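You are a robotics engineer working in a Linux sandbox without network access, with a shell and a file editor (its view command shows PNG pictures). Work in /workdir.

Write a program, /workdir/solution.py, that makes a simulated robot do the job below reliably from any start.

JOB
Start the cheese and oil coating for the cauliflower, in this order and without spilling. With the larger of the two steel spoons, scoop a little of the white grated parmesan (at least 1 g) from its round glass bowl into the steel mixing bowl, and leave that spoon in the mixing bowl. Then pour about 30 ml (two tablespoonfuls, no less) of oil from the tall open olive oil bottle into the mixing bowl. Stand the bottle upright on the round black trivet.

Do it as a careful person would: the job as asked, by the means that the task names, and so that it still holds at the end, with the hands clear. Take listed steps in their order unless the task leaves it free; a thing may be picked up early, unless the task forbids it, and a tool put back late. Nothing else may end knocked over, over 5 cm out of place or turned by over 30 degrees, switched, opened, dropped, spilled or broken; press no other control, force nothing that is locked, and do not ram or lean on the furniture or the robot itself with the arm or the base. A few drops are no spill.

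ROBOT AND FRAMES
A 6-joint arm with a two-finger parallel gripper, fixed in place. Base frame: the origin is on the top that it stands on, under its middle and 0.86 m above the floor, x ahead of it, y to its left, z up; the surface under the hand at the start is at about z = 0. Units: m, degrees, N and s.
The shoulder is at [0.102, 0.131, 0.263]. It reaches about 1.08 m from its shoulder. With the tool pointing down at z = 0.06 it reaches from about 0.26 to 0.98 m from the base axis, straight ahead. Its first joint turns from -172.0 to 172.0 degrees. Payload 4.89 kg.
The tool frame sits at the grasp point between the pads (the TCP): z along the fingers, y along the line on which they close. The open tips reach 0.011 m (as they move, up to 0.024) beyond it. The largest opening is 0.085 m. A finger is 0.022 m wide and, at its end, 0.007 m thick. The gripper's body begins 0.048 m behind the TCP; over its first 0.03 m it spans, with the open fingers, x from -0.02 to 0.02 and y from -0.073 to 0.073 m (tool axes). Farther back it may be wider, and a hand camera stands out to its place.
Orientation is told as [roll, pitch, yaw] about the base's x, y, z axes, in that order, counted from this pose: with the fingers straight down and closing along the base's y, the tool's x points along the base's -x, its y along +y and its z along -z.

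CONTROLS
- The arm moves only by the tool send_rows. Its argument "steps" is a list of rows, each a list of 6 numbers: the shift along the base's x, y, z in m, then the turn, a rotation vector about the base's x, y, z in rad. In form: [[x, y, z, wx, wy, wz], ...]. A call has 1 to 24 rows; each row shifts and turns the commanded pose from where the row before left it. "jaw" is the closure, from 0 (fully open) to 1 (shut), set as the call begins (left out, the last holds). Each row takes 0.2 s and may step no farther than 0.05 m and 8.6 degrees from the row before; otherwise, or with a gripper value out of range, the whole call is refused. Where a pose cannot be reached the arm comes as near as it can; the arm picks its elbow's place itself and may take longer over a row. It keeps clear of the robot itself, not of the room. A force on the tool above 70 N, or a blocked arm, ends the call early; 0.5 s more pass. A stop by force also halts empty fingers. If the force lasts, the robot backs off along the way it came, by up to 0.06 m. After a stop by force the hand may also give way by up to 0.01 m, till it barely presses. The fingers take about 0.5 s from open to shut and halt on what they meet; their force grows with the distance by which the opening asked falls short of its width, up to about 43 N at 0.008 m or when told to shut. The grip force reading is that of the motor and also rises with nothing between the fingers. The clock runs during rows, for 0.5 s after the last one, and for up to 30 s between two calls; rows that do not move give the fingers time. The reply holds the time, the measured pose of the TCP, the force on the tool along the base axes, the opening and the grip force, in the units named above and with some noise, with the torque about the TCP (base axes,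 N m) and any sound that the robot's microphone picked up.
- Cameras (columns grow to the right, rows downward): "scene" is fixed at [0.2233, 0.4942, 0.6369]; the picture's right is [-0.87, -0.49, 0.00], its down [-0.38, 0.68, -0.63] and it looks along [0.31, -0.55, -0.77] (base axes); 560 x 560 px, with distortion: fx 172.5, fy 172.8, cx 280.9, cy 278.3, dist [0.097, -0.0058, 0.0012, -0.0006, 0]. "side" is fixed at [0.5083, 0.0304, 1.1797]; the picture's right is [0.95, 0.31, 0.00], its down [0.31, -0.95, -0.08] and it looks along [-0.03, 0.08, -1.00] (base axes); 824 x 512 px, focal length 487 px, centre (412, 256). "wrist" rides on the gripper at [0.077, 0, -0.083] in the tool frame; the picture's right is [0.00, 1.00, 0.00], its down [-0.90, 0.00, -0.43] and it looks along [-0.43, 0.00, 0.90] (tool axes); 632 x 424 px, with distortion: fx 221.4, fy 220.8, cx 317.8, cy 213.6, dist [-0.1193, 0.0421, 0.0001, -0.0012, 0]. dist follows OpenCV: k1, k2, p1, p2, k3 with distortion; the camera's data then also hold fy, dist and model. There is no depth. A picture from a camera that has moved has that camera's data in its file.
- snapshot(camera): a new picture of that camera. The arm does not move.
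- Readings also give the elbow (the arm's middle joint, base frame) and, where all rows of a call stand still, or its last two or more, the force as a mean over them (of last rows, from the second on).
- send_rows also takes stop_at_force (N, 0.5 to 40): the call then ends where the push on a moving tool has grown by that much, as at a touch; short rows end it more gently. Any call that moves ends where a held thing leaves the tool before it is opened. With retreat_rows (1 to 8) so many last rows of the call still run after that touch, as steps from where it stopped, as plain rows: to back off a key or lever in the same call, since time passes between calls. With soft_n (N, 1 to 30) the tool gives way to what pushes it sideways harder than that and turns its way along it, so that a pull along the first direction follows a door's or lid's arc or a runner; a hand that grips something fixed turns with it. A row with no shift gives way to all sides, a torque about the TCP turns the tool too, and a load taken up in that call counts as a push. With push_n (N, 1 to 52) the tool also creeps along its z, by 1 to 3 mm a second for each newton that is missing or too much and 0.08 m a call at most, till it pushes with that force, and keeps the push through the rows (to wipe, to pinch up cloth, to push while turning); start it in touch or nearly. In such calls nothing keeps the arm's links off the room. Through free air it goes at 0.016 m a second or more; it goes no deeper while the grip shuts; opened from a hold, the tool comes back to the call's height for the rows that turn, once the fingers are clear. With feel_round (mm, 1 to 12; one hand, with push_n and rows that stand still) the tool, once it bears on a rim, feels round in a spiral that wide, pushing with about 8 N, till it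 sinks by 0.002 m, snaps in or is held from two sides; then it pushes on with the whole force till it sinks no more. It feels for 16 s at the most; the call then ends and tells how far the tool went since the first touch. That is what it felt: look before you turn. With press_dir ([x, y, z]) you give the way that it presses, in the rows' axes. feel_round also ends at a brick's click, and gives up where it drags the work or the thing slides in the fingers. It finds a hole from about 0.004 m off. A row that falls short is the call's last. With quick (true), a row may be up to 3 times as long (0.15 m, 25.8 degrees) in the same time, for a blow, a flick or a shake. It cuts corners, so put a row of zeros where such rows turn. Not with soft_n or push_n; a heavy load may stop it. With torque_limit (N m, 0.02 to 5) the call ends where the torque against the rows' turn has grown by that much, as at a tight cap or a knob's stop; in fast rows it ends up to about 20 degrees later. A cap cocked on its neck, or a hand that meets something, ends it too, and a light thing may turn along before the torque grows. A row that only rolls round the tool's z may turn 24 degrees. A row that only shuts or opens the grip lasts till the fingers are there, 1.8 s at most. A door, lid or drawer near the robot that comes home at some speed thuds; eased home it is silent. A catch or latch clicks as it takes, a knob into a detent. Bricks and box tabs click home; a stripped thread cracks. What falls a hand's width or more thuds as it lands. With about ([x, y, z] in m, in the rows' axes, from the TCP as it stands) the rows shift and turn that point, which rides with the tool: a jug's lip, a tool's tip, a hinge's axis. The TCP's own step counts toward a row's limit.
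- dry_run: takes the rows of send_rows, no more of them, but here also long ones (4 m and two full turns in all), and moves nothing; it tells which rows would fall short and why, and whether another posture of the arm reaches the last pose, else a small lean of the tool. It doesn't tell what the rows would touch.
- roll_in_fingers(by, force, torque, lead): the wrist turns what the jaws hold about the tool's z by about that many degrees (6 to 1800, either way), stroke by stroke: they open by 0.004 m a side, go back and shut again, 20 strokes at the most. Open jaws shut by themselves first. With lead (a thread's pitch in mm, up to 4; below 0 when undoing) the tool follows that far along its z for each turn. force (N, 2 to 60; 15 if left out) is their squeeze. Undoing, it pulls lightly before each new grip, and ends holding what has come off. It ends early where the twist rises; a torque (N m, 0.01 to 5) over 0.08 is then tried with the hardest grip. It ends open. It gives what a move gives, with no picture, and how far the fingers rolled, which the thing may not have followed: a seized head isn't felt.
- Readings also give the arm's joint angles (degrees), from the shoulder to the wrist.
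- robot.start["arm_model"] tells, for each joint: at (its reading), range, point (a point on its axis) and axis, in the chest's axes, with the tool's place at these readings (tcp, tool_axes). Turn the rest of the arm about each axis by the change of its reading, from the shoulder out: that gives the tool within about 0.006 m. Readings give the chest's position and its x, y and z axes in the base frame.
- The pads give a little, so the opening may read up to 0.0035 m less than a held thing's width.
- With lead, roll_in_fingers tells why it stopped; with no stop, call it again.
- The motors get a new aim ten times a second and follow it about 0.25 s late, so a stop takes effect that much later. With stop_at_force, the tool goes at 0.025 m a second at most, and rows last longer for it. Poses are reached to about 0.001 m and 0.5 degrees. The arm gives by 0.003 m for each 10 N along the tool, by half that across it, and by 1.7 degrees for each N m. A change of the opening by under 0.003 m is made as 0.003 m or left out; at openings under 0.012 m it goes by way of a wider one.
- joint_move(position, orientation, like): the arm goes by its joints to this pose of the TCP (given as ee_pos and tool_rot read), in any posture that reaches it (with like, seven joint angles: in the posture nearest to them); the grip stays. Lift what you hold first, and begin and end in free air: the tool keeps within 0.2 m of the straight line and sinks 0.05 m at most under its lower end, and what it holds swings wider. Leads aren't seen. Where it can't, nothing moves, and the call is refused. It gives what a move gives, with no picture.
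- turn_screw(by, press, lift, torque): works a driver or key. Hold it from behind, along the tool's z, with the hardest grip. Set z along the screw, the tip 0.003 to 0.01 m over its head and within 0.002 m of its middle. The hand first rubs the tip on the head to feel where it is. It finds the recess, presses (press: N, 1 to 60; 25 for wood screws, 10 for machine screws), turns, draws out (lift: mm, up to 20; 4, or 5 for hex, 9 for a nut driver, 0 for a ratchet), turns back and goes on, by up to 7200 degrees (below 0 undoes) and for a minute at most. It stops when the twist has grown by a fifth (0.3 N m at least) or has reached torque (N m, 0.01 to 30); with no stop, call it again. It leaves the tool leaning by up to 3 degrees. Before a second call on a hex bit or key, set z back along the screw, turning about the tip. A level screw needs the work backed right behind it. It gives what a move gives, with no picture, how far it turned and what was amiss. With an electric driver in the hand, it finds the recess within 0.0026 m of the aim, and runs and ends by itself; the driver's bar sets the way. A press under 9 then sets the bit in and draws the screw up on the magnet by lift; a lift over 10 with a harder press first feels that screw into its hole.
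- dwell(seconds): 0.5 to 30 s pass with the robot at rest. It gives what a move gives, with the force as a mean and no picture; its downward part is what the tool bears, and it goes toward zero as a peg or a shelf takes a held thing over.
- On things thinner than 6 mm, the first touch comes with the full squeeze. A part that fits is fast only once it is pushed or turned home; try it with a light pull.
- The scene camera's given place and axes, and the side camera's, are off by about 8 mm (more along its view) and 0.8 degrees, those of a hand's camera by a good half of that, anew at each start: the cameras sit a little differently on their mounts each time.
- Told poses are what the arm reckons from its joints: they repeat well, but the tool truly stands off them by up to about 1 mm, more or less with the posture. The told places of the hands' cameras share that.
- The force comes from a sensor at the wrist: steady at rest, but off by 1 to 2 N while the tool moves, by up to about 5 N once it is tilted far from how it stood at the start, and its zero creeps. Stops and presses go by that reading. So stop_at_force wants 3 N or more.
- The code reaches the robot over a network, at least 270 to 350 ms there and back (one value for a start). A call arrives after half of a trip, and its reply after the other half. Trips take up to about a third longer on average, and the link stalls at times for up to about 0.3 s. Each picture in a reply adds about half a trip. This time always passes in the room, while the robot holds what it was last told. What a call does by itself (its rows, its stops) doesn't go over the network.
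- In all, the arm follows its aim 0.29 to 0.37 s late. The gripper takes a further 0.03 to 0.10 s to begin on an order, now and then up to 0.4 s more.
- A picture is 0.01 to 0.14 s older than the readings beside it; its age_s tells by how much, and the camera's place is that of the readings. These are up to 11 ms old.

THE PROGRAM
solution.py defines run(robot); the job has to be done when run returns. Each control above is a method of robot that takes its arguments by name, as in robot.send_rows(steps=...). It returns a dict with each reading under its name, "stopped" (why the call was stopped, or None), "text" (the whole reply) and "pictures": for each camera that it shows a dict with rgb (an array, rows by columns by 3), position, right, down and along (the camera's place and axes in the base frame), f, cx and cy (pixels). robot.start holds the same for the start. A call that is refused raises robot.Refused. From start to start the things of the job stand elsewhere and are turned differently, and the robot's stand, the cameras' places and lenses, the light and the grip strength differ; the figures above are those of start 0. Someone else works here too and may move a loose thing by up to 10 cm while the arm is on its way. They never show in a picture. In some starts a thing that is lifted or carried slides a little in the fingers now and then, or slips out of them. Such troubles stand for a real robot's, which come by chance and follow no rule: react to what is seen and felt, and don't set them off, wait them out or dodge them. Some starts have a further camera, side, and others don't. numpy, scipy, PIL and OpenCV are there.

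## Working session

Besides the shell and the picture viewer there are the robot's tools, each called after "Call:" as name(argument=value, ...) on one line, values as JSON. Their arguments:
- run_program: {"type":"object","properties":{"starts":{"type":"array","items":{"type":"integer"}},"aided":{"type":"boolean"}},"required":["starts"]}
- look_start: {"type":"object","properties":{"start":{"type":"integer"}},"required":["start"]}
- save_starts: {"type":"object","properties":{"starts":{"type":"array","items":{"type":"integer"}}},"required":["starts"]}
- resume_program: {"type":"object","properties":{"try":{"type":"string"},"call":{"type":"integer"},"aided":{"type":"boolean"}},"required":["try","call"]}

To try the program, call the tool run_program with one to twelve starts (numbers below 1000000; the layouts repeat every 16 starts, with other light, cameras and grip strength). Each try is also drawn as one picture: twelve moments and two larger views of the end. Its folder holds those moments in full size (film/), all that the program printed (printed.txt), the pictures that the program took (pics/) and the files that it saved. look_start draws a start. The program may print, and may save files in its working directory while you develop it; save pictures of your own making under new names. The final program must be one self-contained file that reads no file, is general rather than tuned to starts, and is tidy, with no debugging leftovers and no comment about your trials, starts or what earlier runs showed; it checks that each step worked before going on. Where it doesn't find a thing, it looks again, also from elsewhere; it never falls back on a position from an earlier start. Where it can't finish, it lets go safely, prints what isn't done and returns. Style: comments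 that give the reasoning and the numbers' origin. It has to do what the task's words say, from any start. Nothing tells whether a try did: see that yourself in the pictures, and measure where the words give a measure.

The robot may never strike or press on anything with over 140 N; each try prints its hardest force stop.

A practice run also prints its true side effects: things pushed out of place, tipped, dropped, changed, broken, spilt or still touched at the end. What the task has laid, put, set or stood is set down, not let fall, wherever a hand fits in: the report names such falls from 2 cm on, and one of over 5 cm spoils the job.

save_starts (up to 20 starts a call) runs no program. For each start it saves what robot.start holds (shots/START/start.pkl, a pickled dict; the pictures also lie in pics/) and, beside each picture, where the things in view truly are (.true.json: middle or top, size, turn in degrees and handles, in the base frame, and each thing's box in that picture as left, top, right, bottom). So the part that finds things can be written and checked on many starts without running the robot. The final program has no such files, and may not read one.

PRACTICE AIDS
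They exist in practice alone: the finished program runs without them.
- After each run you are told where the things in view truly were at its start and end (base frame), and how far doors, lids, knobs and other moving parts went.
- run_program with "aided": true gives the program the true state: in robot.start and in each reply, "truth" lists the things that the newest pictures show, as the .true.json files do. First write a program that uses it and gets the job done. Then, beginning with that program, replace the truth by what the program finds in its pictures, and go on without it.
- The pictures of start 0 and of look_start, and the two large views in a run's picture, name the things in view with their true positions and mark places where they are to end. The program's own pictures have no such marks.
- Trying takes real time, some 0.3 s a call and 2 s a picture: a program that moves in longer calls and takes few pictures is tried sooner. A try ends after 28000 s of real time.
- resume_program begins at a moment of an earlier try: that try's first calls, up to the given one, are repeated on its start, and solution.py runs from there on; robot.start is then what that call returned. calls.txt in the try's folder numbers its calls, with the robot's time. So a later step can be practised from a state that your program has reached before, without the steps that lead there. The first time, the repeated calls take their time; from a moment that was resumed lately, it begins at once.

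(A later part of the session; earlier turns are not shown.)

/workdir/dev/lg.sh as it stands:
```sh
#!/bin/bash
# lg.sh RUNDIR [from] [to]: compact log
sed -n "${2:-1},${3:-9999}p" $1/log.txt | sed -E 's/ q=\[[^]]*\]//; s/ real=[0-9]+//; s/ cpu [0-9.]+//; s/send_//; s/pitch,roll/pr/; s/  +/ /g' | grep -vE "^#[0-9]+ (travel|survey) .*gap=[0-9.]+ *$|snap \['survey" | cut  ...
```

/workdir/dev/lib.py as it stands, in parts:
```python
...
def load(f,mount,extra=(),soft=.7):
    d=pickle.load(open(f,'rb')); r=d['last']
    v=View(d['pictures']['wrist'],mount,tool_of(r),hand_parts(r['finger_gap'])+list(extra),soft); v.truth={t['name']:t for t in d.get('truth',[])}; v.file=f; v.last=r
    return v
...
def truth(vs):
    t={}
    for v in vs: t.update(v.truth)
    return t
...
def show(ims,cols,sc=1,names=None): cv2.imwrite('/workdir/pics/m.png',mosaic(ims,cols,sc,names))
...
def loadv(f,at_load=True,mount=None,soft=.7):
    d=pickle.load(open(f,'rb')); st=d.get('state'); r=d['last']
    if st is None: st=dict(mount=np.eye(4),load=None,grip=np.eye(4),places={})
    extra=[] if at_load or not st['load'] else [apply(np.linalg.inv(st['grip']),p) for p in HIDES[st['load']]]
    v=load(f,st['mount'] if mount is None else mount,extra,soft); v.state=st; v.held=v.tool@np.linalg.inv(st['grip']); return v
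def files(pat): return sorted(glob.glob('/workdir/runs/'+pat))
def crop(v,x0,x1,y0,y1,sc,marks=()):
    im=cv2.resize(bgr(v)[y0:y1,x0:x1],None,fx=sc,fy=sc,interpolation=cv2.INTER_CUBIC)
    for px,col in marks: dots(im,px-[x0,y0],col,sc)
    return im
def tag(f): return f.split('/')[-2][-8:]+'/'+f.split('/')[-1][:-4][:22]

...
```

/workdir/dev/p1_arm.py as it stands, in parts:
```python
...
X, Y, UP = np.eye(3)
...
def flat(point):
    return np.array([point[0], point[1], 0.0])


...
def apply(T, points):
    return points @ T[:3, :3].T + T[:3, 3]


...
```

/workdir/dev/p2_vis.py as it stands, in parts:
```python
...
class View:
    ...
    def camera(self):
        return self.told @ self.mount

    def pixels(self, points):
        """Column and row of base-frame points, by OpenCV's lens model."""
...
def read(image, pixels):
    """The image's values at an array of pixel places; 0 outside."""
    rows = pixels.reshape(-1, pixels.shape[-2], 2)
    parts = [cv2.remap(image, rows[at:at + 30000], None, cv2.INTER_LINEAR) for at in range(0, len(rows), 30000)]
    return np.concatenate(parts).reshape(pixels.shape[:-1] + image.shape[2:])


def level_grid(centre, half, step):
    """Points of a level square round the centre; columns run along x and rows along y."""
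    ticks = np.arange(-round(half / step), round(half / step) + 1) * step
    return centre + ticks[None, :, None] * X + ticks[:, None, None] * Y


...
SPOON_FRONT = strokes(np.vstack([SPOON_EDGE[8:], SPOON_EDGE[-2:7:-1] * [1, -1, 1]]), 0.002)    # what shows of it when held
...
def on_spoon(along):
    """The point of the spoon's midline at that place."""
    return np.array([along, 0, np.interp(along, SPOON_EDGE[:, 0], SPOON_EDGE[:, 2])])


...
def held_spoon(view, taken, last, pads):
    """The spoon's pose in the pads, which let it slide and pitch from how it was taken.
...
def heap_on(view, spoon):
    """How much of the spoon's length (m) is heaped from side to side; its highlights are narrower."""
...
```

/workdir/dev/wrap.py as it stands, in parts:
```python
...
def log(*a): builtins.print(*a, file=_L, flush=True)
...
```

Call:
run_program(starts=[232,233,234,235,236,237,238,239,240,241,242,243], aided=true)

```text
start 232: the program ran to its end; ended at 179 s after 93 calls; force stops 0; side effects: spoon is still touched; something was spilt; picture: runs/018_start232/film.png
truly, at the start (base frame, m): spoon middle [0.885, -0.063, 0.009], turned 45.0 degrees; parmesan bowl middle [0.495, 0.321, 0.022], turned 180.0 degrees; small mixing bowl middle [0.664, -0.049, 0.039], turned 127.0 degrees; olive oil bottle middle [1.035, -0.063, 0.144], turned -114.0 degrees; trivet middle [0.948, 0.185, 0.009], turned -179.0 degrees
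truly, at the end (base frame, m): spoon middle [0.9, 0.109, 0.09], turned -100.0 degrees; parmesan bowl middle [0.495, 0.321, 0.022], turned 180.0 degrees; small mixing bowl middle [0.664, -0.049, 0.039], turned 127.0 degrees; olive oil bottle middle [1.035, -0.063, 0.144], turned -114.0 degrees; trivet middle [0.948, 0.185, 0.009], turned -179.0 degrees; seasoning dish middle [0.768, 0.182, 0.012], turned -1.0 degrees; garlic dish middle [0.887, 0.376, 0.012], turned -3.0 degrees; teaspoon middle [1.13, 0.175, 0.007], turned 4.0 degrees; pepper dish middle [0.648, 0.188, 0.012], turned 0.0 degrees; lid middle [1.16, 0.0, 0.01], turned 0.0 degrees; glass oil cup middle [0.751, 0.378, 0.022], turned 0.0 degrees; salt dish middle [0.54, 0.19, 0.012], turned -1.0 degrees; butter pat middle [0.635, 0.382, 0.016]; butter bowl middle [0.619, 0.38, 0.021], turned 0.0 degrees; butter pat middle [0.607, 0.369, 0.011]; whisk middle [1.265, 0.28, 0.023], turned 92.0 degrees

start 233: the program ran to its end; ended at 659 s after 335 calls; force stops 0; side effects: spilled 4 ml or g; herb dish was pushed out of place; something was spilt; picture: runs/018_start233/film.png
truly, at the start (base frame, m): spoon middle [0.649, -0.491, 0.009], turned -65.0 degrees; parmesan bowl middle [0.624, -0.003, 0.022], turned -45.0 degrees; small mixing bowl middle [0.468, -0.37, 0.039], turned 25.0 degrees; olive oil bottle middle [0.729, -0.734, 0.144], turned -122.0 degrees; trivet middle [0.849, -0.438, 0.009], turned -45.0 degrees; cauliflower middle [0.51, 0.092, 0.052], turned -45.0 degrees; dial middle [0.672, 0.318, 0.048], turned to 0.0 degrees (shut 0.0, open 355.0)
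truly, at the end (base frame, m): spoon middle [0.634, -0.106, 0.01], turned 128.0 degrees; parmesan bowl middle [0.624, -0.002, 0.022], turned -45.0 degrees; small mixing bowl middle [0.468, -0.37, 0.039], turned 25.0 degrees; olive oil bottle middle [0.729, -0.734, 0.144], turned -122.0 degrees; trivet middle [0.849, -0.438, 0.009], turned -45.0 degrees; salt dish middle [0.517, -0.177, 0.012], turned -46.0 degrees; pepper dish middle [0.591, -0.255, 0.012], turned -45.0 degrees; butter pat middle [0.69, -0.097, 0.011]; butter bowl middle [0.706, -0.098, 0.021], turned -45.0 degrees; butter pat middle [0.72, -0.108, 0.016]; butter pat middle [0.718, -0.075, 0.022]; glass oil cup middle [0.799, -0.192, 0.022], turned -45.0 degrees; cauliflower middle [0.51, 0.092, 0.052], turned -45.0 degrees; seasoning dish middle [0.674, -0.466, 0.019], turned -172.0 degrees; garlic dish middle [0.893, -0.29, 0.012], turned -47.0 degrees; oven glove middle [0.82, 0.129, 0.014], turned -43.0 degrees
truly, parts that move: dial turns from 0 (shut) to 355 (open) degrees: 0 at the start, 0 to 0 on the way, 0 at the end
Trying again: the spoon has turned in the fingers
Trying again: the held thing slipped out of the fingers
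Trying again: the spoon has turned in the fingers
Trying again: the spoon has turned in the fingers
Trying again: the held thing slipped out of the fingers
Trying again: the held thing slipped out of the fingers
Trying again: the spoon is not seen in the fingers
Trying again: the held thing slipped out of the fingers
Stopped: the spoon keeps getting away. Not done: cheese into the bowl, spoon left in the bowl, oil into the bowl, bottle on the trivet.

start 234: the program ran to its end; ended at 163 s after 83 calls; force stops 0; side effects: spoon is still touched; something was spilt; picture: runs/018_start234/film.png
truly, at the start (base frame, m): spoon middle [0.451, -0.52, 0.009], turned 20.0 degrees; parmesan bowl middle [0.377, 0.103, 0.022], turned -45.0 degrees; small mixing bowl middle [0.216, -0.286, 0.039], turned 167.0 degrees; olive oil bottle middle [0.636, -0.677, 0.144], turned 61.0 degrees; trivet middle [0.601, -0.332, 0.009], turned -45.0 degrees
truly, at the end (base frame, m): spoon middle [0.384, -0.409, 0.09], turned -9.0 degrees; parmesan bowl middle [0.377, 0.103, 0.022], turned -45.0 degrees; small mixing bowl middle [0.216, -0.286, 0.039], turned 167.0 degrees; olive oil bottle middle [0.636, -0.677, 0.144], turned 61.0 degrees; trivet middle [0.601, -0.332, 0.009], turned -45.0 degrees; seasoning dish middle [0.424, -0.238, 0.012], turned -46.0 degrees; pepper dish middle [0.344, -0.149, 0.012], turned -45.0 degrees; lid middle [0.573, -0.643, 0.01], turned -45.0 degrees; teaspoon middle [0.675, -0.499, 0.007], turned -41.0 degrees; salt dish middle [0.269, -0.071, 0.012], turned -46.0 degrees; garlic dish middle [0.645, -0.184, 0.012], turned -48.0 degrees; glass oil cup middle [0.551, -0.087, 0.022], turned -45.0 degrees; butter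 pat middle [0.472, -0.002, 0.016]; butter pat middle [0.442, 0.008, 0.011]; butter bowl middle [0.459, 0.008, 0.021], turned -45.0 degrees
truly, parts that move: dial turns from 0 (shut) to 355 (open) degrees: 0 at the start, 0 to 0 on the way, 0 at the end

start 235: the program ran to its end; ended at 161 s after 82 calls; force stops 0; side effects: spoon is still touched; something was spilt; picture: runs/018_start235/film.png
truly, at the start (base frame, m): spoon middle [0.639, -0.529, 0.009], turned -123.0 degrees; parmesan bowl middle [0.66, -0.038, 0.022], turned -45.0 degrees; small mixing bowl middle [0.51, -0.398, 0.039], turned 73.0 degrees; olive oil bottle middle [0.727, -0.789, 0.144], turned -28.0 degrees; trivet middle [0.884, -0.473, 0.009], turned -45.0 degrees; cauliflower middle [0.545, 0.057, 0.052], turned -45.0 degrees; salt dish middle [0.552, -0.212, 0.012], turned -46.0 degrees; butter pat middle [0.753, -0.11, 0.022]; butter pat middle [0.725, -0.133, 0.011]; butter bowl middle [0.742, -0.133, 0.021], turned -45.0 degrees
truly, at the end (base frame, m): spoon middle [0.685, -0.374, 0.09], turned -128.0 degrees; parmesan bowl middle [0.66, -0.038, 0.022], turned -45.0 degrees; small mixing bowl middle [0.51, -0.398, 0.039], turned 73.0 degrees; olive oil bottle middle [0.727, -0.789, 0.144], turned -28.0 degrees; trivet middle [0.884, -0.473, 0.009], turned -45.0 degrees; seasoning dish middle [0.707, -0.379, 0.012], turned -46.0 degrees; pepper dish middle [0.627, -0.29, 0.012], turned -45.0 degrees; glass oil cup middle [0.834, -0.228, 0.022], turned -45.0 degrees; salt dish middle [0.552, -0.212, 0.012], turned -46.0 degrees; butter pat middle [0.755, -0.143, 0.016]; butter bowl middle [0.742, -0.133, 0.021], turned -45.0 degrees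; butter pat middle [0.725, -0.133, 0.011]; garlic dish middle [0.928, -0.325, 0.012], turned -47.0 degrees; butter pat middle [0.753, -0.11, 0.022]; teaspoon middle [0.958, -0.64, 0.007], turned -41.0 degrees; cauliflower middle [0.545, 0.057, 0.052], turned -45.0 degrees
truly, parts that move: dial turns from 0 (shut) to 355 (open) degrees: 0 at the start, 0 to 0 on the way, 0 at the end

start 236: the program ran to its end; ended at 255 s after 125 calls; force stops 0; side effects: spoon is still touched; picture: runs/018_start236/film.png
truly, at the start (base frame, m): spoon middle [0.68, 0.001, 0.009], turned -23.0 degrees; parmesan bowl middle [0.188, 0.353, 0.022], turned 1.0 degrees; small mixing bowl middle [0.391, -0.103, 0.039], turned 122.0 degrees; olive oil bottle middle [0.852, 0.194, 0.144], turned -104.0 degrees; trivet middle [0.66, 0.19, 0.009], turned 0.0 degrees; seasoning dish middle [0.468, 0.132, 0.012], turned -1.0 degrees; pepper dish middle [0.348, 0.138, 0.012], turned 0.0 degrees
truly, at the end (base frame, m): spoon middle [0.708, -0.061, 0.177], turned -22.0 degrees; parmesan bowl middle [0.188, 0.353, 0.022], turned 1.0 degrees; small mixing bowl middle [0.391, -0.103, 0.039], turned 122.0 degrees; olive oil bottle middle [0.852, 0.194, 0.144], turned -104.0 degrees; trivet middle [0.66, 0.19, 0.009], turned 0.0 degrees; lid middle [0.86, -0.05, 0.01], turned 0.0 degrees; teaspoon middle [0.83, 0.125, 0.007], turned 4.0 degrees; seasoning dish middle [0.468, 0.132, 0.012], turned -1.0 degrees; whisk middle [0.965, 0.23, 0.023], turned 92.0 degrees; garlic dish middle [0.587, 0.326, 0.012], turned -3.0 degrees; pepper dish middle [0.348, 0.138, 0.012], turned 0.0 degrees
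Trying again: the fingers shut to 0 mm, which is not the spoon
Trying again: the held thing slipped out of the fingers
Trying again: the held thing slipped out of the fingers
Trying again: the spoon has turned in the fingers
Stopped: the held thing slipped out of the fingers. Not done: cheese into the bowl, spoon left in the bowl, oil into the bowl, bottle on the trivet.

start 237: the program ran to its end; ended at 169 s after 85 calls; force stops 0; side effects: spoon is still touched; something was spilt; picture: runs/018_start237/film.png
truly, at the start (base frame, m): spoon middle [0.357, -0.52, 0.009], turned -136.0 degrees; parmesan bowl middle [0.386, 0.109, 0.022], turned -42.0 degrees; small mixing bowl middle [0.208, -0.311, 0.039], turned 166.0 degrees; olive oil bottle middle [0.751, -0.423, 0.144], turned -43.0 degrees; trivet middle [0.521, -0.364, 0.009], turned 49.0 degrees
truly, at the end (base frame, m): spoon middle [0.289, -0.443, 0.09], turned 21.0 degrees; parmesan bowl middle [0.386, 0.109, 0.022], turned -42.0 degrees; small mixing bowl middle [0.208, -0.311, 0.039], turned 166.0 degrees; olive oil bottle middle [0.751, -0.423, 0.144], turned -43.0 degrees; trivet middle [0.521, -0.364, 0.009], turned 49.0 degrees; seasoning dish middle [0.424, -0.238, 0.012], turned -46.0 degrees; pepper dish middle [0.344, -0.149, 0.012], turned -45.0 degrees; lid middle [0.573, -0.643, 0.01], turned -45.0 degrees; salt dish middle [0.269, -0.071, 0.012], turned -46.0 degrees; teaspoon middle [0.675, -0.498, 0.007], turned -41.0 degrees
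truly, parts that move: dial turns from 0 (shut) to 355 (open) degrees: 0 at the start, 0 to 0 on the way, 0 at the end

start 238: the program ran to its end; ended at 160 s after 83 calls; force stops 0; side effects: spoon is still touched; something was spilt; picture: runs/018_start238/film.png
truly, at the start (base frame, m): spoon middle [0.687, -0.581, 0.009], turned 139.0 degrees; parmesan bowl middle [0.695, -0.073, 0.022], turned -45.0 degrees; small mixing bowl middle [0.458, -0.516, 0.039], turned -142.0 degrees; olive oil bottle middle [0.719, -0.798, 0.144], turned 115.0 degrees; trivet middle [0.919, -0.509, 0.009], turned -45.0 degrees
truly, at the end (base frame, m): spoon middle [0.742, -0.436, 0.089], turned -141.0 degrees; parmesan bowl middle [0.695, -0.073, 0.022], turned -45.0 degrees; small mixing bowl middle [0.458, -0.516, 0.039], turned -142.0 degrees; olive oil bottle middle [0.719, -0.798, 0.144], turned 115.0 degrees; trivet middle [0.919, -0.509, 0.009], turned -45.0 degrees; seasoning dish middle [0.743, -0.415, 0.012], turned -46.0 degrees; pepper dish middle [0.662, -0.326, 0.012], turned -45.0 degrees; glass oil cup middle [0.869, -0.263, 0.022], turned -45.0 degrees; garlic dish middle [0.963, -0.361, 0.012], turned -48.0 degrees; salt dish middle [0.587, -0.247, 0.012], turned -46.0 degrees; butter pat middle [0.79, -0.179, 0.016]; butter bowl middle [0.777, -0.169, 0.021], turned -45.0 degrees; butter pat middle [0.761, -0.168, 0.011]; butter pat middle [0.788, -0.146, 0.022]; teaspoon middle [0.993, -0.675, 0.007], turned -41.0 degrees; lid middle [0.891, -0.82, 0.01], turned -45.0 degrees
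truly, parts that move: dial turns from 0 (shut) to 355 (open) degrees: 0 at the start, 0 to 0 on the way, 0 at the end

start 239: the program ran to its end; ended at 715 s after 379 calls; force stops 0; side effects: spilled 6 ml or g; something was spilt; picture: runs/018_start239/film.png
truly, at the start (base frame, m): spoon middle [0.603, 0.026, 0.009], turned 27.0 degrees; parmesan bowl middle [0.193, 0.34, 0.022], turned 0.0 degrees; small mixing bowl middle [0.386, -0.054, 0.039], turned -1.0 degrees; olive oil bottle middle [0.863, 0.039, 0.144], turned 17.0 degrees; trivet middle [0.66, 0.19, 0.009], turned 0.0 degrees
truly, at the end (base frame, m): spoon middle [0.663, -0.029, 0.009], turned 114.0 degrees; parmesan bowl middle [0.193, 0.339, 0.022], turned 1.0 degrees; small mixing bowl middle [0.386, -0.054, 0.039], turned -1.0 degrees; olive oil bottle middle [0.863, 0.039, 0.144], turned 17.0 degrees; trivet middle [0.66, 0.19, 0.009], turned 0.0 degrees; lid middle [0.86, -0.05, 0.01], turned 0.0 degrees; seasoning dish middle [0.468, 0.132, 0.012], turned -1.0 degrees; teaspoon middle [0.83, 0.125, 0.007], turned 4.0 degrees; pepper dish middle [0.348, 0.138, 0.012], turned 0.0 degrees; garlic dish middle [0.587, 0.326, 0.012], turned -3.0 degrees; glass oil cup middle [0.451, 0.328, 0.022], turned 0.0 degrees; whisk middle [0.965, 0.23, 0.023], turned 92.0 degrees
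truly, parts that move: dial turns from 0 (shut) to 355 (open) degrees: 0 at the start, 0 to 0 on the way, 0 at the end
Trying again: the spoon has turned in the fingers
Trying again: the spoon has turned in the fingers
Trying again: the fingers shut to 0 mm, which is not the spoon
Trying again: the spoon has turned in the fingers
Trying again: the held thing slipped out of the fingers
Trying again: the spoon has turned in the fingers
Trying again: the spoon has turned in the fingers
Trying again: the held thing slipped out of the fingers
Stopped: the spoon keeps getting away. Not done: cheese into the bowl, spoon left in the bowl, oil into the bowl, bottle on the trivet.

start 240: the program ran to its end; ended at 157 s after 84 calls; force stops 0; side effects: spoon is still touched; something was spilt; picture: runs/018_start240/film.png
truly, at the start (base frame, m): spoon middle [0.63, -0.067, 0.009], turned -167.0 degrees; parmesan bowl middle [0.193, 0.34, 0.022], turned 0.0 degrees; small mixing bowl middle [0.411, -0.087, 0.039], turned -88.0 degrees; olive oil bottle middle [0.868, -0.128, 0.144], turned -15.0 degrees; trivet middle [0.65, 0.171, 0.009], turned -89.0 degrees; seasoning dish middle [0.468, 0.132, 0.012], turned -1.0 degrees; pepper dish middle [0.348, 0.138, 0.012], turned 0.0 degrees; glass oil cup middle [0.451, 0.328, 0.022], turned 0.0 degrees; garlic dish middle [0.587, 0.326, 0.012], turned -3.0 degrees; butter pat middle [0.335, 0.332, 0.016]; butter bowl middle [0.319, 0.33, 0.021], turned 0.0 degrees; butter pat middle [0.307, 0.319, 0.011]; butter pat middle [0.311, 0.354, 0.022]; salt dish middle [0.24, 0.14, 0.012], turned -1.0 degrees
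truly, at the end (base frame, m): spoon middle [0.651, -0.031, 0.092], turned 110.0 degrees; parmesan bowl middle [0.193, 0.34, 0.022], turned 0.0 degrees; small mixing bowl middle [0.411, -0.087, 0.039], turned -88.0 degrees; olive oil bottle middle [0.868, -0.128, 0.144], turned -15.0 degrees; trivet middle [0.65, 0.171, 0.009], turned -89.0 degrees; lid middle [0.86, -0.05, 0.01], turned 0.0 degrees; seasoning dish middle [0.468, 0.132, 0.012], turned -1.0 degrees; teaspoon middle [0.83, 0.125, 0.007], turned 4.0 degrees; pepper dish middle [0.348, 0.138, 0.012], turned 0.0 degrees; whisk middle [0.965, 0.23, 0.023], turned 92.0 degrees
truly, parts that move: dial turns from 0 (shut) to 355 (open) degrees: 0 at the start, 0 to 0 on the way, 0 at the end

start 241: the program ran to its end; ended at 212 s after 123 calls; force stops 0; side effects: spilled 31 ml or g; something was spilt; picture: runs/018_start241/film.png
truly, at the start (base frame, m): spoon middle [0.375, -0.484, 0.009], turned -54.0 degrees; parmesan bowl middle [0.377, 0.103, 0.022], turned -45.0 degrees; small mixing bowl middle [0.21, -0.305, 0.039], turned -33.0 degrees; olive oil bottle middle [0.658, -0.671, 0.144], turned -125.0 degrees; trivet middle [0.532, -0.329, 0.009], turned -46.0 degrees; seasoning dish middle [0.424, -0.238, 0.012], turned -46.0 degrees; pepper dish middle [0.344, -0.149, 0.012], turned -45.0 degrees
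truly, at the end (base frame, m): spoon middle [0.375, -0.484, 0.009], turned -54.0 degrees; parmesan bowl middle [0.377, 0.103, 0.022], turned -45.0 degrees; small mixing bowl middle [0.21, -0.305, 0.039], turned -33.0 degrees; olive oil bottle middle [0.656, -0.668, 0.144], turned -125.0 degrees; trivet middle [0.532, -0.329, 0.009], turned -46.0 degrees; lid middle [0.573, -0.643, 0.01], turned -45.0 degrees; teaspoon middle [0.675, -0.499, 0.007], turned -41.0 degrees; whisk middle [0.845, -0.52, 0.023], turned 47.0 degrees; pastry brush middle [0.887, -0.576, 0.006], turned 43.0 degrees; wooden spoon middle [0.937, -0.626, 0.008], turned 46.0 degrees; seasoning dish middle [0.424, -0.238, 0.012], turned -46.0 degrees
truly, parts that move: dial turns from 0 (shut) to 355 (open) degrees: 0 at the start, 0 to 0 on the way, 0 at the end
measured 33.4
Stopped: done. Not done: cheese into the bowl, spoon left in the bowl, oil into the bowl, bottle on the trivet.

start 242: the program ran to its end; ended at 206 s after 123 calls; force stops 0; side effects: spilled 33 ml or g; something was spilt; picture: runs/018_start242/film.png
truly, at the start (base frame, m): spoon middle [0.544, -0.626, 0.009], turned -9.0 degrees; parmesan bowl middle [0.624, -0.003, 0.022], turned -45.0 degrees; small mixing bowl middle [0.457, -0.372, 0.039], turned 106.0 degrees; olive oil bottle middle [0.781, -0.69, 0.144], turned 121.0 degrees; trivet middle [0.779, -0.429, 0.009], turned 46.0 degrees
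truly, at the end (base frame, m): spoon middle [0.544, -0.626, 0.009], turned -9.0 degrees; parmesan bowl middle [0.624, -0.003, 0.022], turned -45.0 degrees; small mixing bowl middle [0.457, -0.372, 0.039], turned 106.0 degrees; olive oil bottle middle [0.782, -0.69, 0.144], turned 120.0 degrees; trivet middle [0.779, -0.429, 0.009], turned 46.0 degrees; lid middle [0.821, -0.749, 0.01], turned -45.0 degrees; teaspoon middle [0.923, -0.604, 0.007], turned -41.0 degrees; seasoning dish middle [0.672, -0.344, 0.012], turned -46.0 degrees; whisk middle [1.093, -0.625, 0.023], turned 47.0 degrees; garlic dish middle [0.893, -0.29, 0.012], turned -47.0 degrees; pepper dish middle [0.591, -0.255, 0.012], turned -45.0 degrees; pastry brush middle [1.135, -0.682, 0.006], turned 43.0 degrees
measured 36.1
Stopped: done. Not done: cheese into the bowl, spoon left in the bowl, oil into the bowl, bottle on the trivet.

start 243: the program ran to its end; ended at 288 s after 182 calls; force stops 0; side effects: spilled 27 ml or g; something was spilt; picture: runs/018_start243/film.png
truly, at the start (base frame, m): spoon middle [0.908, -0.067, 0.009], turned -124.0 degrees; parmesan bowl middle [0.493, 0.39, 0.022], turned 0.0 degrees; small mixing bowl middle [0.658, -0.027, 0.039], turned -74.0 degrees; olive oil bottle middle [1.06, 0.032, 0.144], turned 116.0 degrees; trivet middle [0.916, 0.211, 0.009], turned -99.0 degrees; cauliflower middle [0.345, 0.376, 0.052], turned 0.0 degrees; salt dish middle [0.54, 0.19, 0.012], turned -1.0 degrees; butter pat middle [0.607, 0.369, 0.011]; butter bowl middle [0.619, 0.38, 0.021], turned 0.0 degrees; butter pat middle [0.611, 0.404, 0.022]; butter pat middle [0.635, 0.382, 0.016]; pepper dish middle [0.648, 0.188, 0.012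], turned 0.0 degrees
truly, at the end (base frame, m): spoon middle [0.908, -0.067, 0.009], turned -124.0 degrees; parmesan bowl middle [0.493, 0.39, 0.022], turned 0.0 degrees; small mixing bowl middle [0.658, -0.027, 0.039], turned -74.0 degrees; olive oil bottle middle [1.053, 0.03, 0.144], turned 114.0 degrees; trivet middle [0.916, 0.211, 0.009], turned -99.0 degrees; lid middle [1.16, 0.0, 0.01], turned 0.0 degrees; teaspoon middle [1.13, 0.175, 0.007], turned 4.0 degrees; seasoning dish middle [0.768, 0.182, 0.012], turned -1.0 degrees; whisk middle [1.265, 0.28, 0.023], turned 92.0 degrees; pepper dish middle [0.648, 0.188, 0.012], turned 0.0 degrees; garlic dish middle [0.887, 0.376, 0.012], turned -3.0 degrees
Trying again: the bottle has slid in the fingers
Trying again: the bottle has slid in the fingers
measured 37.9
Stopped: done. Not done: cheese into the bowl, spoon left in the bowl, oil into the bowl, bottle on the trivet.
```

```bash
cd /workdir/runs; for s in 233 236 239; do echo == $s; grep -E "YIELD|PRINT|held_spoon|^#[0-9]+ grip.*gap=0.00|left the tool" 018_start$s/log.txt | sed -E 's/.*held_spoon ([0-9.]+) .*pitch,roll ([-0-9]+),[-0-9]+\/([0-9]+).*/p\2\/\3/; s/^#([0-9]+) grip .* t=([0-9.]+) .*gap=([0-9.]+).*/\nGRIP#\1 t=\2 \3/; s/^#([0-9]+) ([a-z_]+) .* t=([0-9.]+) .*left the tool.*/LEFT#\1 \2 t=\3/; s/PRINT Trying again: (.{20}).*/[\1]/' | tr '\n' ' ' | sed 's/GRIP/\nGRIP/g' | cut -c1-220; echo; done; for s in 232 234 235 237 238 240; do echo $s $(grep YIELD 018_start$s/log.txt); done
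```

```text
== 233
 
GRIP#39 t=66.7 0.0087 p1/3 p-0/3 p1/3 p-5/4     YIELD 0.015 p-2/4 p88/86 p3/3 p6/4 [the spoon has turned]  
GRIP#100 t=200.6 0.0087 LEFT#101 pick_spoon t=202.9 [the held thing slipp]  
GRIP#124 t=251.1 0.0087 p2/2 p0/2 p0/2 p-2/3     YIELD 0.017 p2/3 p82/80 p3/3 p4/3 [the spoon has turned]  
GRIP#207 t=410.7 0.0087 p21/14 [the spoon has turned]  
GRIP#237 t=477.5 0.0087 p4/10 p2/3 p1/6 p-0/7     YIELD 0.0 [the held thing slipp]  
GRIP#275 t=544.5 0.0051 LEFT#276 pick_spoon t=547.1 [the held thing slipp]  
GRIP#296 t=576.2 0.0036 p32/14 [the spoon is not see]  
GRIP#326 t=643.0 0.0087 p-4/14 [the held thing slipp] PRINT Stopped: the spoon keeps getting away. Not done: cheese into the bowl, spoon left in the bowl, oil into the bowl, bottle on the trivet. 

== 236
[the fingers shut to ]  
GRIP#67 t=150.9 0.0088 [the held thing slipp]  
GRIP#88 t=185.2 0.0088 LEFT#89 pick_spoon t=187.7 [the held thing slipp]  
GRIP#109 t=218.9 0.0088 p3/17 p1/17 p14/17 [the spoon has turned] PRINT Stopped: the held thing slipped out of the fingers. Not done: cheese into the bowl, spoon left in the bowl, oil into the bowl, bottle on the trivet.

== 239
 
GRIP#38 t=65.1 0.0088 p1/0 p4/3 p0/3 p0/3     YIELD 0.024 p1/3 p85/83 [the spoon has turned]  
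GRIP#83 t=154.4 0.0088 p2/3 p0/3 p0/4 p0/4     YIELD 0.01 p1/2 p82/80 p15/12 [the spoon has turned] [the fingers shut to ]  
GRIP#171 t=324.9 0.0088 p1/3 p4/3 p2/2 p-0/3     YIELD 0.006 p0/3 p84/82 [the spoon has turned]  
GRIP#224 t=423.1 0.0088 p0/1 p1/1 p0/1 p-1/2     YIELD 0.005 LEFT#241 travel t=457.3 [the held thing slipp]  
GRIP#261 t=486.5 0.0088 p1/4 p10/8 [the spoon has turned]  
GRIP#292 t=545.0 0.0088 p2/3 p6/5 p0/3 p0/3     YIELD 0.0 p-0/4 [the spoon has turned]  
GRIP#335 t=627.0 0.0088 p1/3 p0/3 p-3/14 p-2/4     YIELD 0.025 p6/5 p85/84 p0/3 p0/3 p0/3     YIELD 0.001 p4/4 LEFT#375 scoop t=707.5 [the held thing slipp] PRINT Stopped: the spoon keeps getting away. Not done: cheese i

232 YIELD 0.023 YIELD 0.016
234 YIELD 0.021 YIELD 0.0
235 YIELD 0.014 YIELD 0.003
237 YIELD 0.011 YIELD 0.0
238 YIELD 0.007 YIELD 0.008
240 YIELD 0.01 YIELD 0.003
```

```bash
cd /workdir/dev; cat > t34.py <<'E'
from lib import *
ims=[];N=[]
for s in (234,237,240,232,235,238,233,236,239):
  L=open('/workdir/runs/018_start%d/log.txt'%s).read().split('\n')
  for i,l in enumerate(L):
    if 'YIELD' in l:
        n=int(L[i-3].split()[0][1:]); f=files('018_start%d/v%03d*'%(s,n))[0]
        v=loadv(f,soft=1.2); T,sc=held_spoon(v,v.held,v.held,on_spoon(-.012)); h=heap_on(v,T)
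        ims.append(crop(v,215,420,0,180,1.5,[(v.pixels(apply(T,SPOON_FRONT[::3,0])[None]),(0,0,255))])); N.append(tag(f)[5:13]+' %d'%(1000*h))
show(ims,6,1,N)
E
python3 t34.py
```

```text
(no output)
```

View /workdir/pics/m.png

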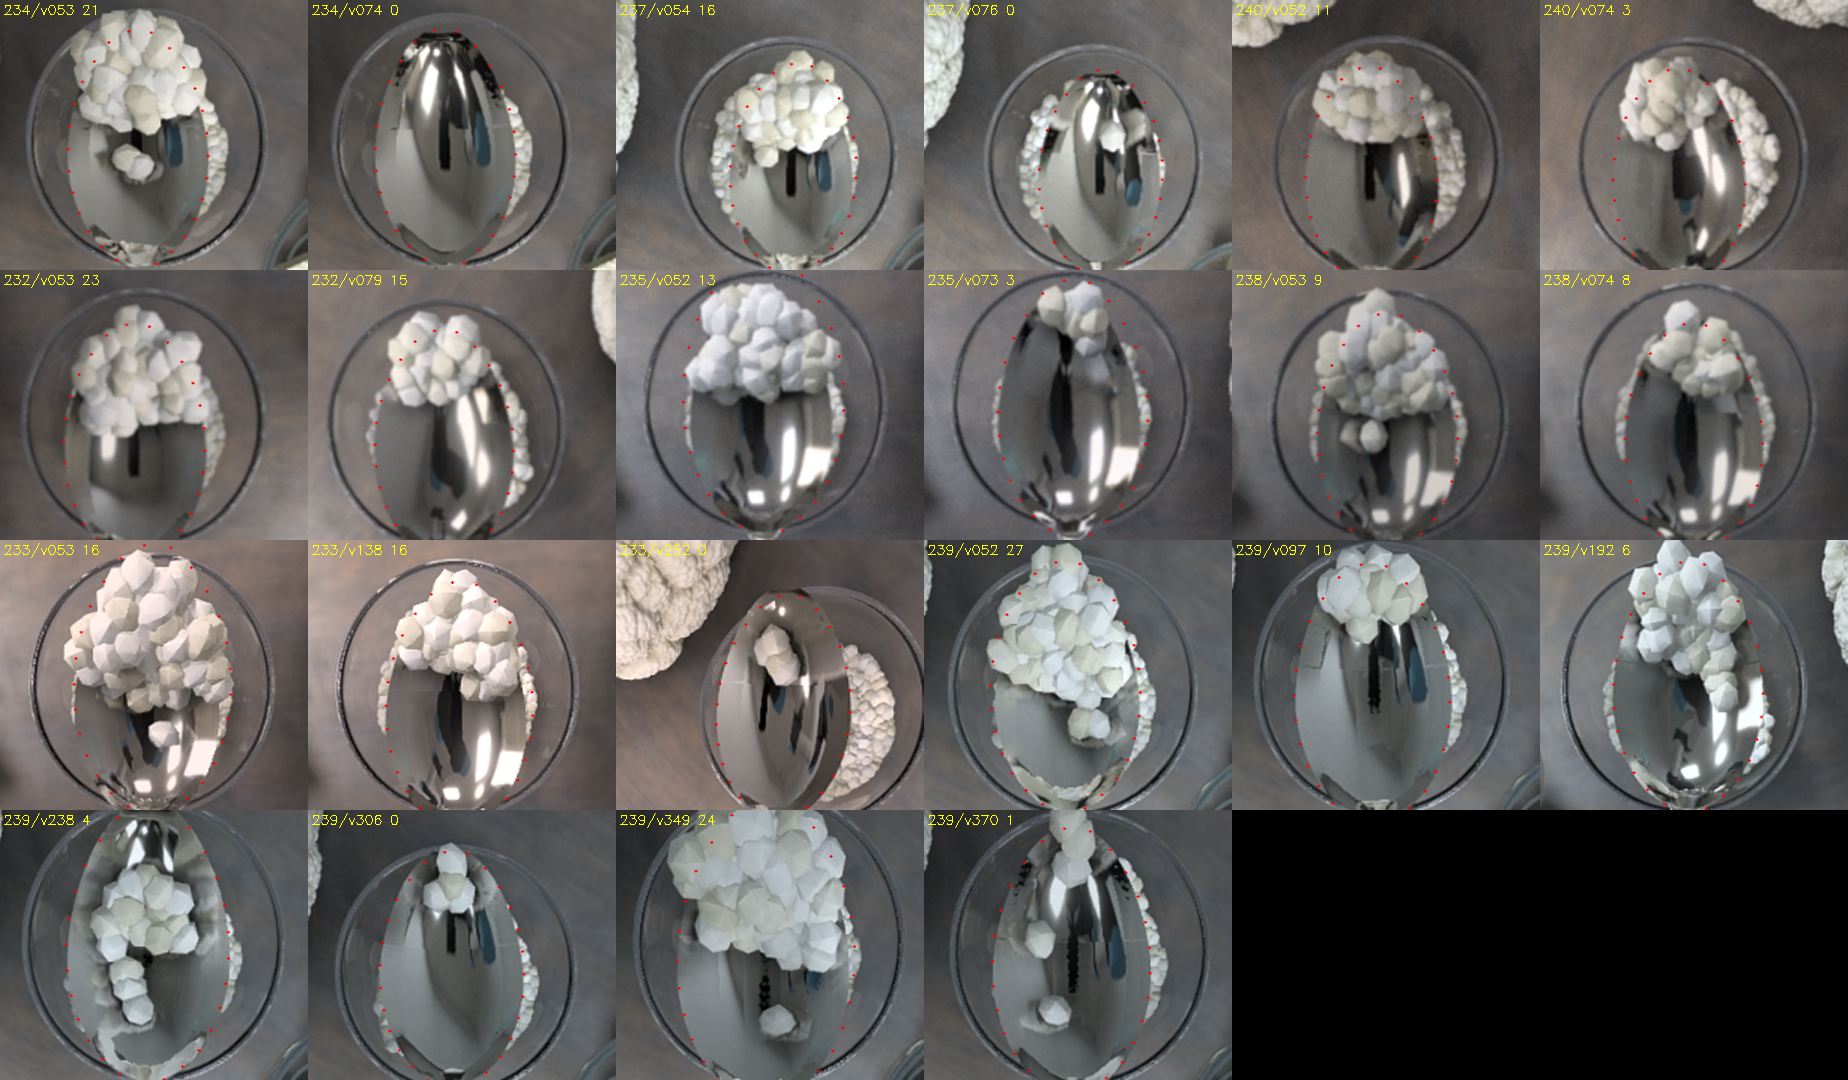

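```bash
cd /workdir/dev
cat > t36.py <<'E'
from lib import *
ims=[];N=[]
for s in (232,234,240,233,239):
    F=files('018_start%d/v*.pkl'%s); L=pickle.load(open(F[-1],'rb'))
    sp=[t for t in pickle.load(open(F[0],'rb'))['truth'] if t['name']=='spoon'][0]['centre']
    best=None
    for f in F[-12:] if s in (233,239) else F[-1:]:
        v=loadv(f,at_load=False); g=level_grid(flat(sp)+.002*UP,.11,.0005); px=v.pixels(g); sc=read(v.free,px).mean()/np.linalg.norm(v.camera[:3,3]-sp)
        if best is None or sc>best[0]: best=(sc,f,read(v.rgb,px))
    ims.append(best[2][:,:,::-1].astype(np.uint8).copy()); N.append(tag(best[1])[5:13])
show(ims,5,.85,N)
E
python3 t36.py; ./lg.sh ../runs/018_start236 | sed -n '/^#22/,$p' | grep -vE "snap \['search|grip 2.*gap=0.02|still_h|add_cheese [0-9]|lying_spoons 0.[0-4]|heap_on" | cut -c1-125 | head -50
```

```text
 lying_spoons 0.76 [0.682 0.001 0. ] err=[2 0 0] yaw -24/-23.0 pr 0,0/0
 lying_spoons 0.50 [0.58 0.254 0. ] err=[-100 253 0] yaw 81/-23.0 pr 0,0/0
 spoon_in_space 0.41 [ 0.68 -0. 0. ] err=[ 0 -1 0] yaw -24/-23.0 pr 0,0/0
 choose 0 room 0.125
#40 snap ['pick_spoon', 'add_cheese']
 fit_spoon 0.42 [0.68 0. 0. ] err=[ 0 -1 0] yaw -24/-23.0 pr 0,0/0
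#41 pick_spoon 6 t=92.7 p=[0.6678, 0.0059, 0.0435] F=[0.0, 0.0, 0.4] gap=0.0244 
#42 pick_spoon 6 t=95.0 p=[0.6673, 0.0058, 0.0266] F=[0.5, 0.5, -0.1] gap=0.0244 
#43 grip 2 t=96.6 p=[0.6674, 0.0058, 0.0265] F=[0.25, 0.28, -0.11] gap=0.0 
PRINT Trying again: the fingers shut to 0 mm, which is not the spoon
 lying_spoons 0.57 [ 0.618 -0.009 0. ] err=[2 0 0] yaw -30/-31.0 pr 0,0/14
 lying_spoons 0.51 [1.016 0.262 0. ] err=[400 271 0] yaw 97/-31.0 pr 0,0/14
 spoon_in_space 0.37 [ 0.615 -0.012 -0.001] err=[ 0 -1 -2] yaw -31/-31.0 pr -0,-13/14
 choose 0 room 0.162
#64 snap ['pick_spoon', 'add_cheese']
 fit_spoon 0.44 [ 0.615 -0.012 -0.001] err=[ 0 -1 -2] yaw -31/-31.0 pr -0,-13/14
#65 pick_spoon 6 t=146.9 p=[0.6049, -0.0022, 0.0423] F=[0.2, 0.5, 0.3] gap=0.024 
#66 pick_spoon 6 t=149.1 p=[0.6051, -0.002, 0.0257] F=[0.3, 0.4, -0.1] gap=0.024 
#67 grip 2 t=150.9 p=[0.6051, -0.002, 0.0257] F=[0.35, 0.42, -0.12] gap=0.0088 
#68 pick_spoon 9 t=153.8 p=[0.6048, -0.0018, 0.1257] F=[-0.2, -0.1, -0.9] gap=0.0024 
PRINT Trying again: the held thing slipped out of the fingers
 lying_spoons 0.74 [ 0.581 -0.022 0. ] err=[ 1 -1 0] yaw -53/-54.0 pr 0,0/14
 spoon_in_space 0.39 [ 0.578 -0.023 -0.001] err=[ 0 -1 -1] yaw -54/-54.0 pr -1,-15/14
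 choose 0 room 0.179
#85 snap ['pick_spoon', 'add_cheese']
 fit_spoon 0.49 [ 0.578 -0.024 -0.001] err=[-1 -1 -1] yaw -54/-54.0 pr -0,-15/14
#86 pick_spoon 6 t=181.4 p=[0.5718, -0.0098, 0.0433] F=[-0.5, 0.5, 0.4] gap=0.024 
#87 pick_spoon 6 t=183.6 p=[0.572, -0.0097, 0.0261] F=[0.3, 0.0, -0.2] gap=0.024 
#88 grip 2 t=185.2 p=[0.5721, -0.0097, 0.0262] F=[0.31, -0.03, -0.05] gap=0.0088 
#89 pick_spoon 9 t=187.7 p=[0.5716, -0.01, 0.1209] F=[-0.1, 0.5, -0.2] gap=0.0 stopped in row 9: the held thing left the tool
PRINT Trying again: the held thing slipped out of the fingers
 lying_spoons 0.82 [0.558 0.009 0. ] err=[-1 -1 0] yaw -64/-64.0 pr 0,0/17
 spoon_in_space 0.43 [0.558 0.009 0. ] err=[-1 -1 0] yaw -65/-64.0 pr 0,0/17
 choose 0 room 0.196
#106 snap ['pick_spoon', 'add_cheese']
 fit_spoon 0.40 [0.557 0.009 0. ] err=[-2 -1 0] yaw -65/-64.0 pr 0,0/17
#107 pick_spoon 6 t=215.1 p=[0.5513, 0.0211, 0.0431] F=[-0.3, 0.6, 0.3] gap=0.024 
#108 pick_spoon 6 t=217.3 p=[0.5512, 0.0211, 0.0259] F=[0.2, -0.2, 0.2] gap=0.024 
#109 grip 2 t=218.9 p=[0.5511, 0.0211, 0.026] F=[0.1, -0.18, 0.83] gap=0.0088 
#110 pick_spoon 9 t=221.7 p=[0.5511, 0.0216, 0.1262] F=[-0.2, 0.1, -0.8] gap=0.0088 
#111 snap ['pick_spoon', 'add_cheese']
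 held_spoon 0.47 [0.558 0.009 0.099] err=[ 1 -2 -1] yaw -63/-62.0 pr 3,-0/17
 choose 270 room 0.021
#115 snap ['locate', 'bring_over']
 find parmesan 0.35 [0.187 0.354 0. ] err=[-1 1 0] yaw 0/1.0 pr 0,0/0
 held_spoon 0.48 [0.285 0.458 0.126] err=[ 1 0 -1] yaw -60/-59.0 pr 1,-0/17
 find_cauliflower 0.70 [0.08 0.337 0. ] err=[35 11 1] yaw 0/0.0 pr 0,0/0
 choose 120 room -0.007
#120 snap ['bring_over', 'scoop']
 held_spoon 0.39 [0.224 0.289 0.083] err=[-2 2 -4] yaw 119/122.0 pr 14,0/17
```

View /workdir/pics/m.png

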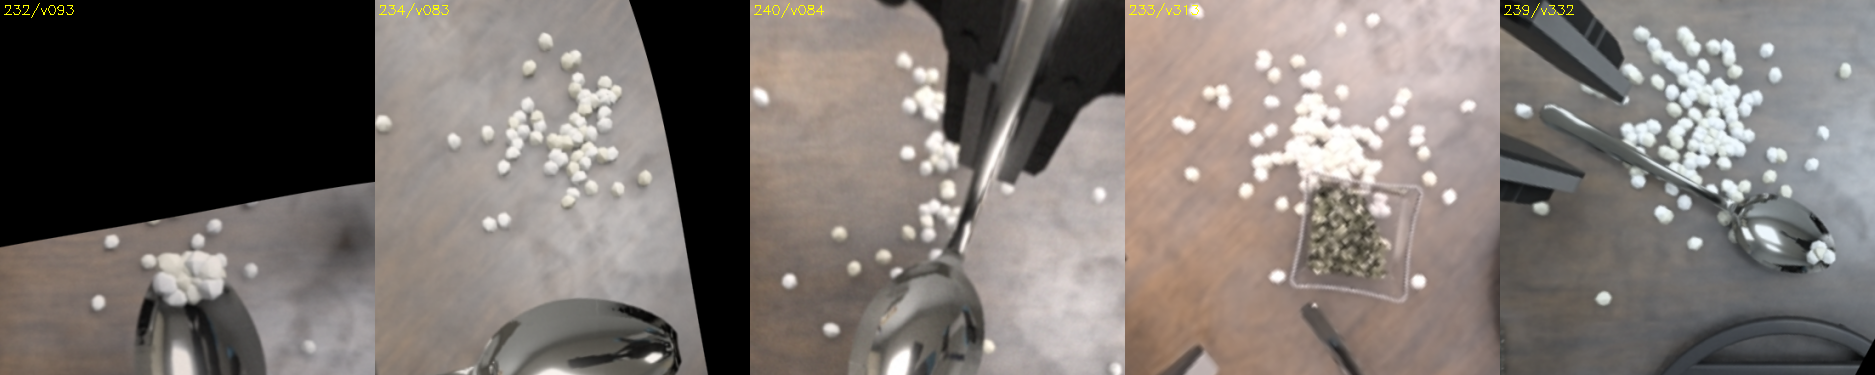

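```bash
cd /workdir/dev
for s in 232 234 235 237 238 240 233; do echo $s $(grep -E "heap_on|YIELD" ../runs/018_start$s/log.txt | awk '{printf "%s ", ($1=="YIELD")?"Y":$2*1000}' | cut -c1-90); done; cat > t37.py <<'E'
from lib import *
ims=[];N=[]
for s,ks in ((232,(0,2)),(234,(0,2)),(235,(0,2)),(237,(0,2)),(238,(0,2)),(240,(0,2)),(233,(0,1,2)),(239,(0,1,2))):
    F=files('018_start%d/v*locate-bring*.pkl'%s); L=open('/workdir/runs/018_start%d/log.txt'%s).read()
    for k,f in enumerate(F[:3] if s in(233,239) else F[:2]):
        v=loadv(f); c=v.truth['parmesan bowl']['centre']
        g=level_grid(flat(c)+.018*UP,.055,.0005); ims.append(read(v.rgb,v.pixels(g))[::-1,:,::-1].astype(np.uint8).copy()); N.append(tag(f)[5:13])
show(ims,6,1.2,N)
E
python3 t37.py
```

```text
232 0 0 0 23 Y 24 4 4 4 2 3 16 Y 12 12 12 12
234 0 0 0 21 Y 18 0 0 0 0 Y 0 0
235 0 1 0 14 Y 22 0 0 0 3 Y 5 0
237 0 0 0 11 Y 21 0 0 0 0 Y 0 0
238 0 1 0 7 Y 21 0 0 0 8 Y 11 0
240 3 0 0 10 Y 17 0 0 0 3 Y 17 0
233 0 0 0 15 Y 26 0 0 0 2 0 0 17 Y 18 1 2 0 0 1 0 0 0 Y 0
```

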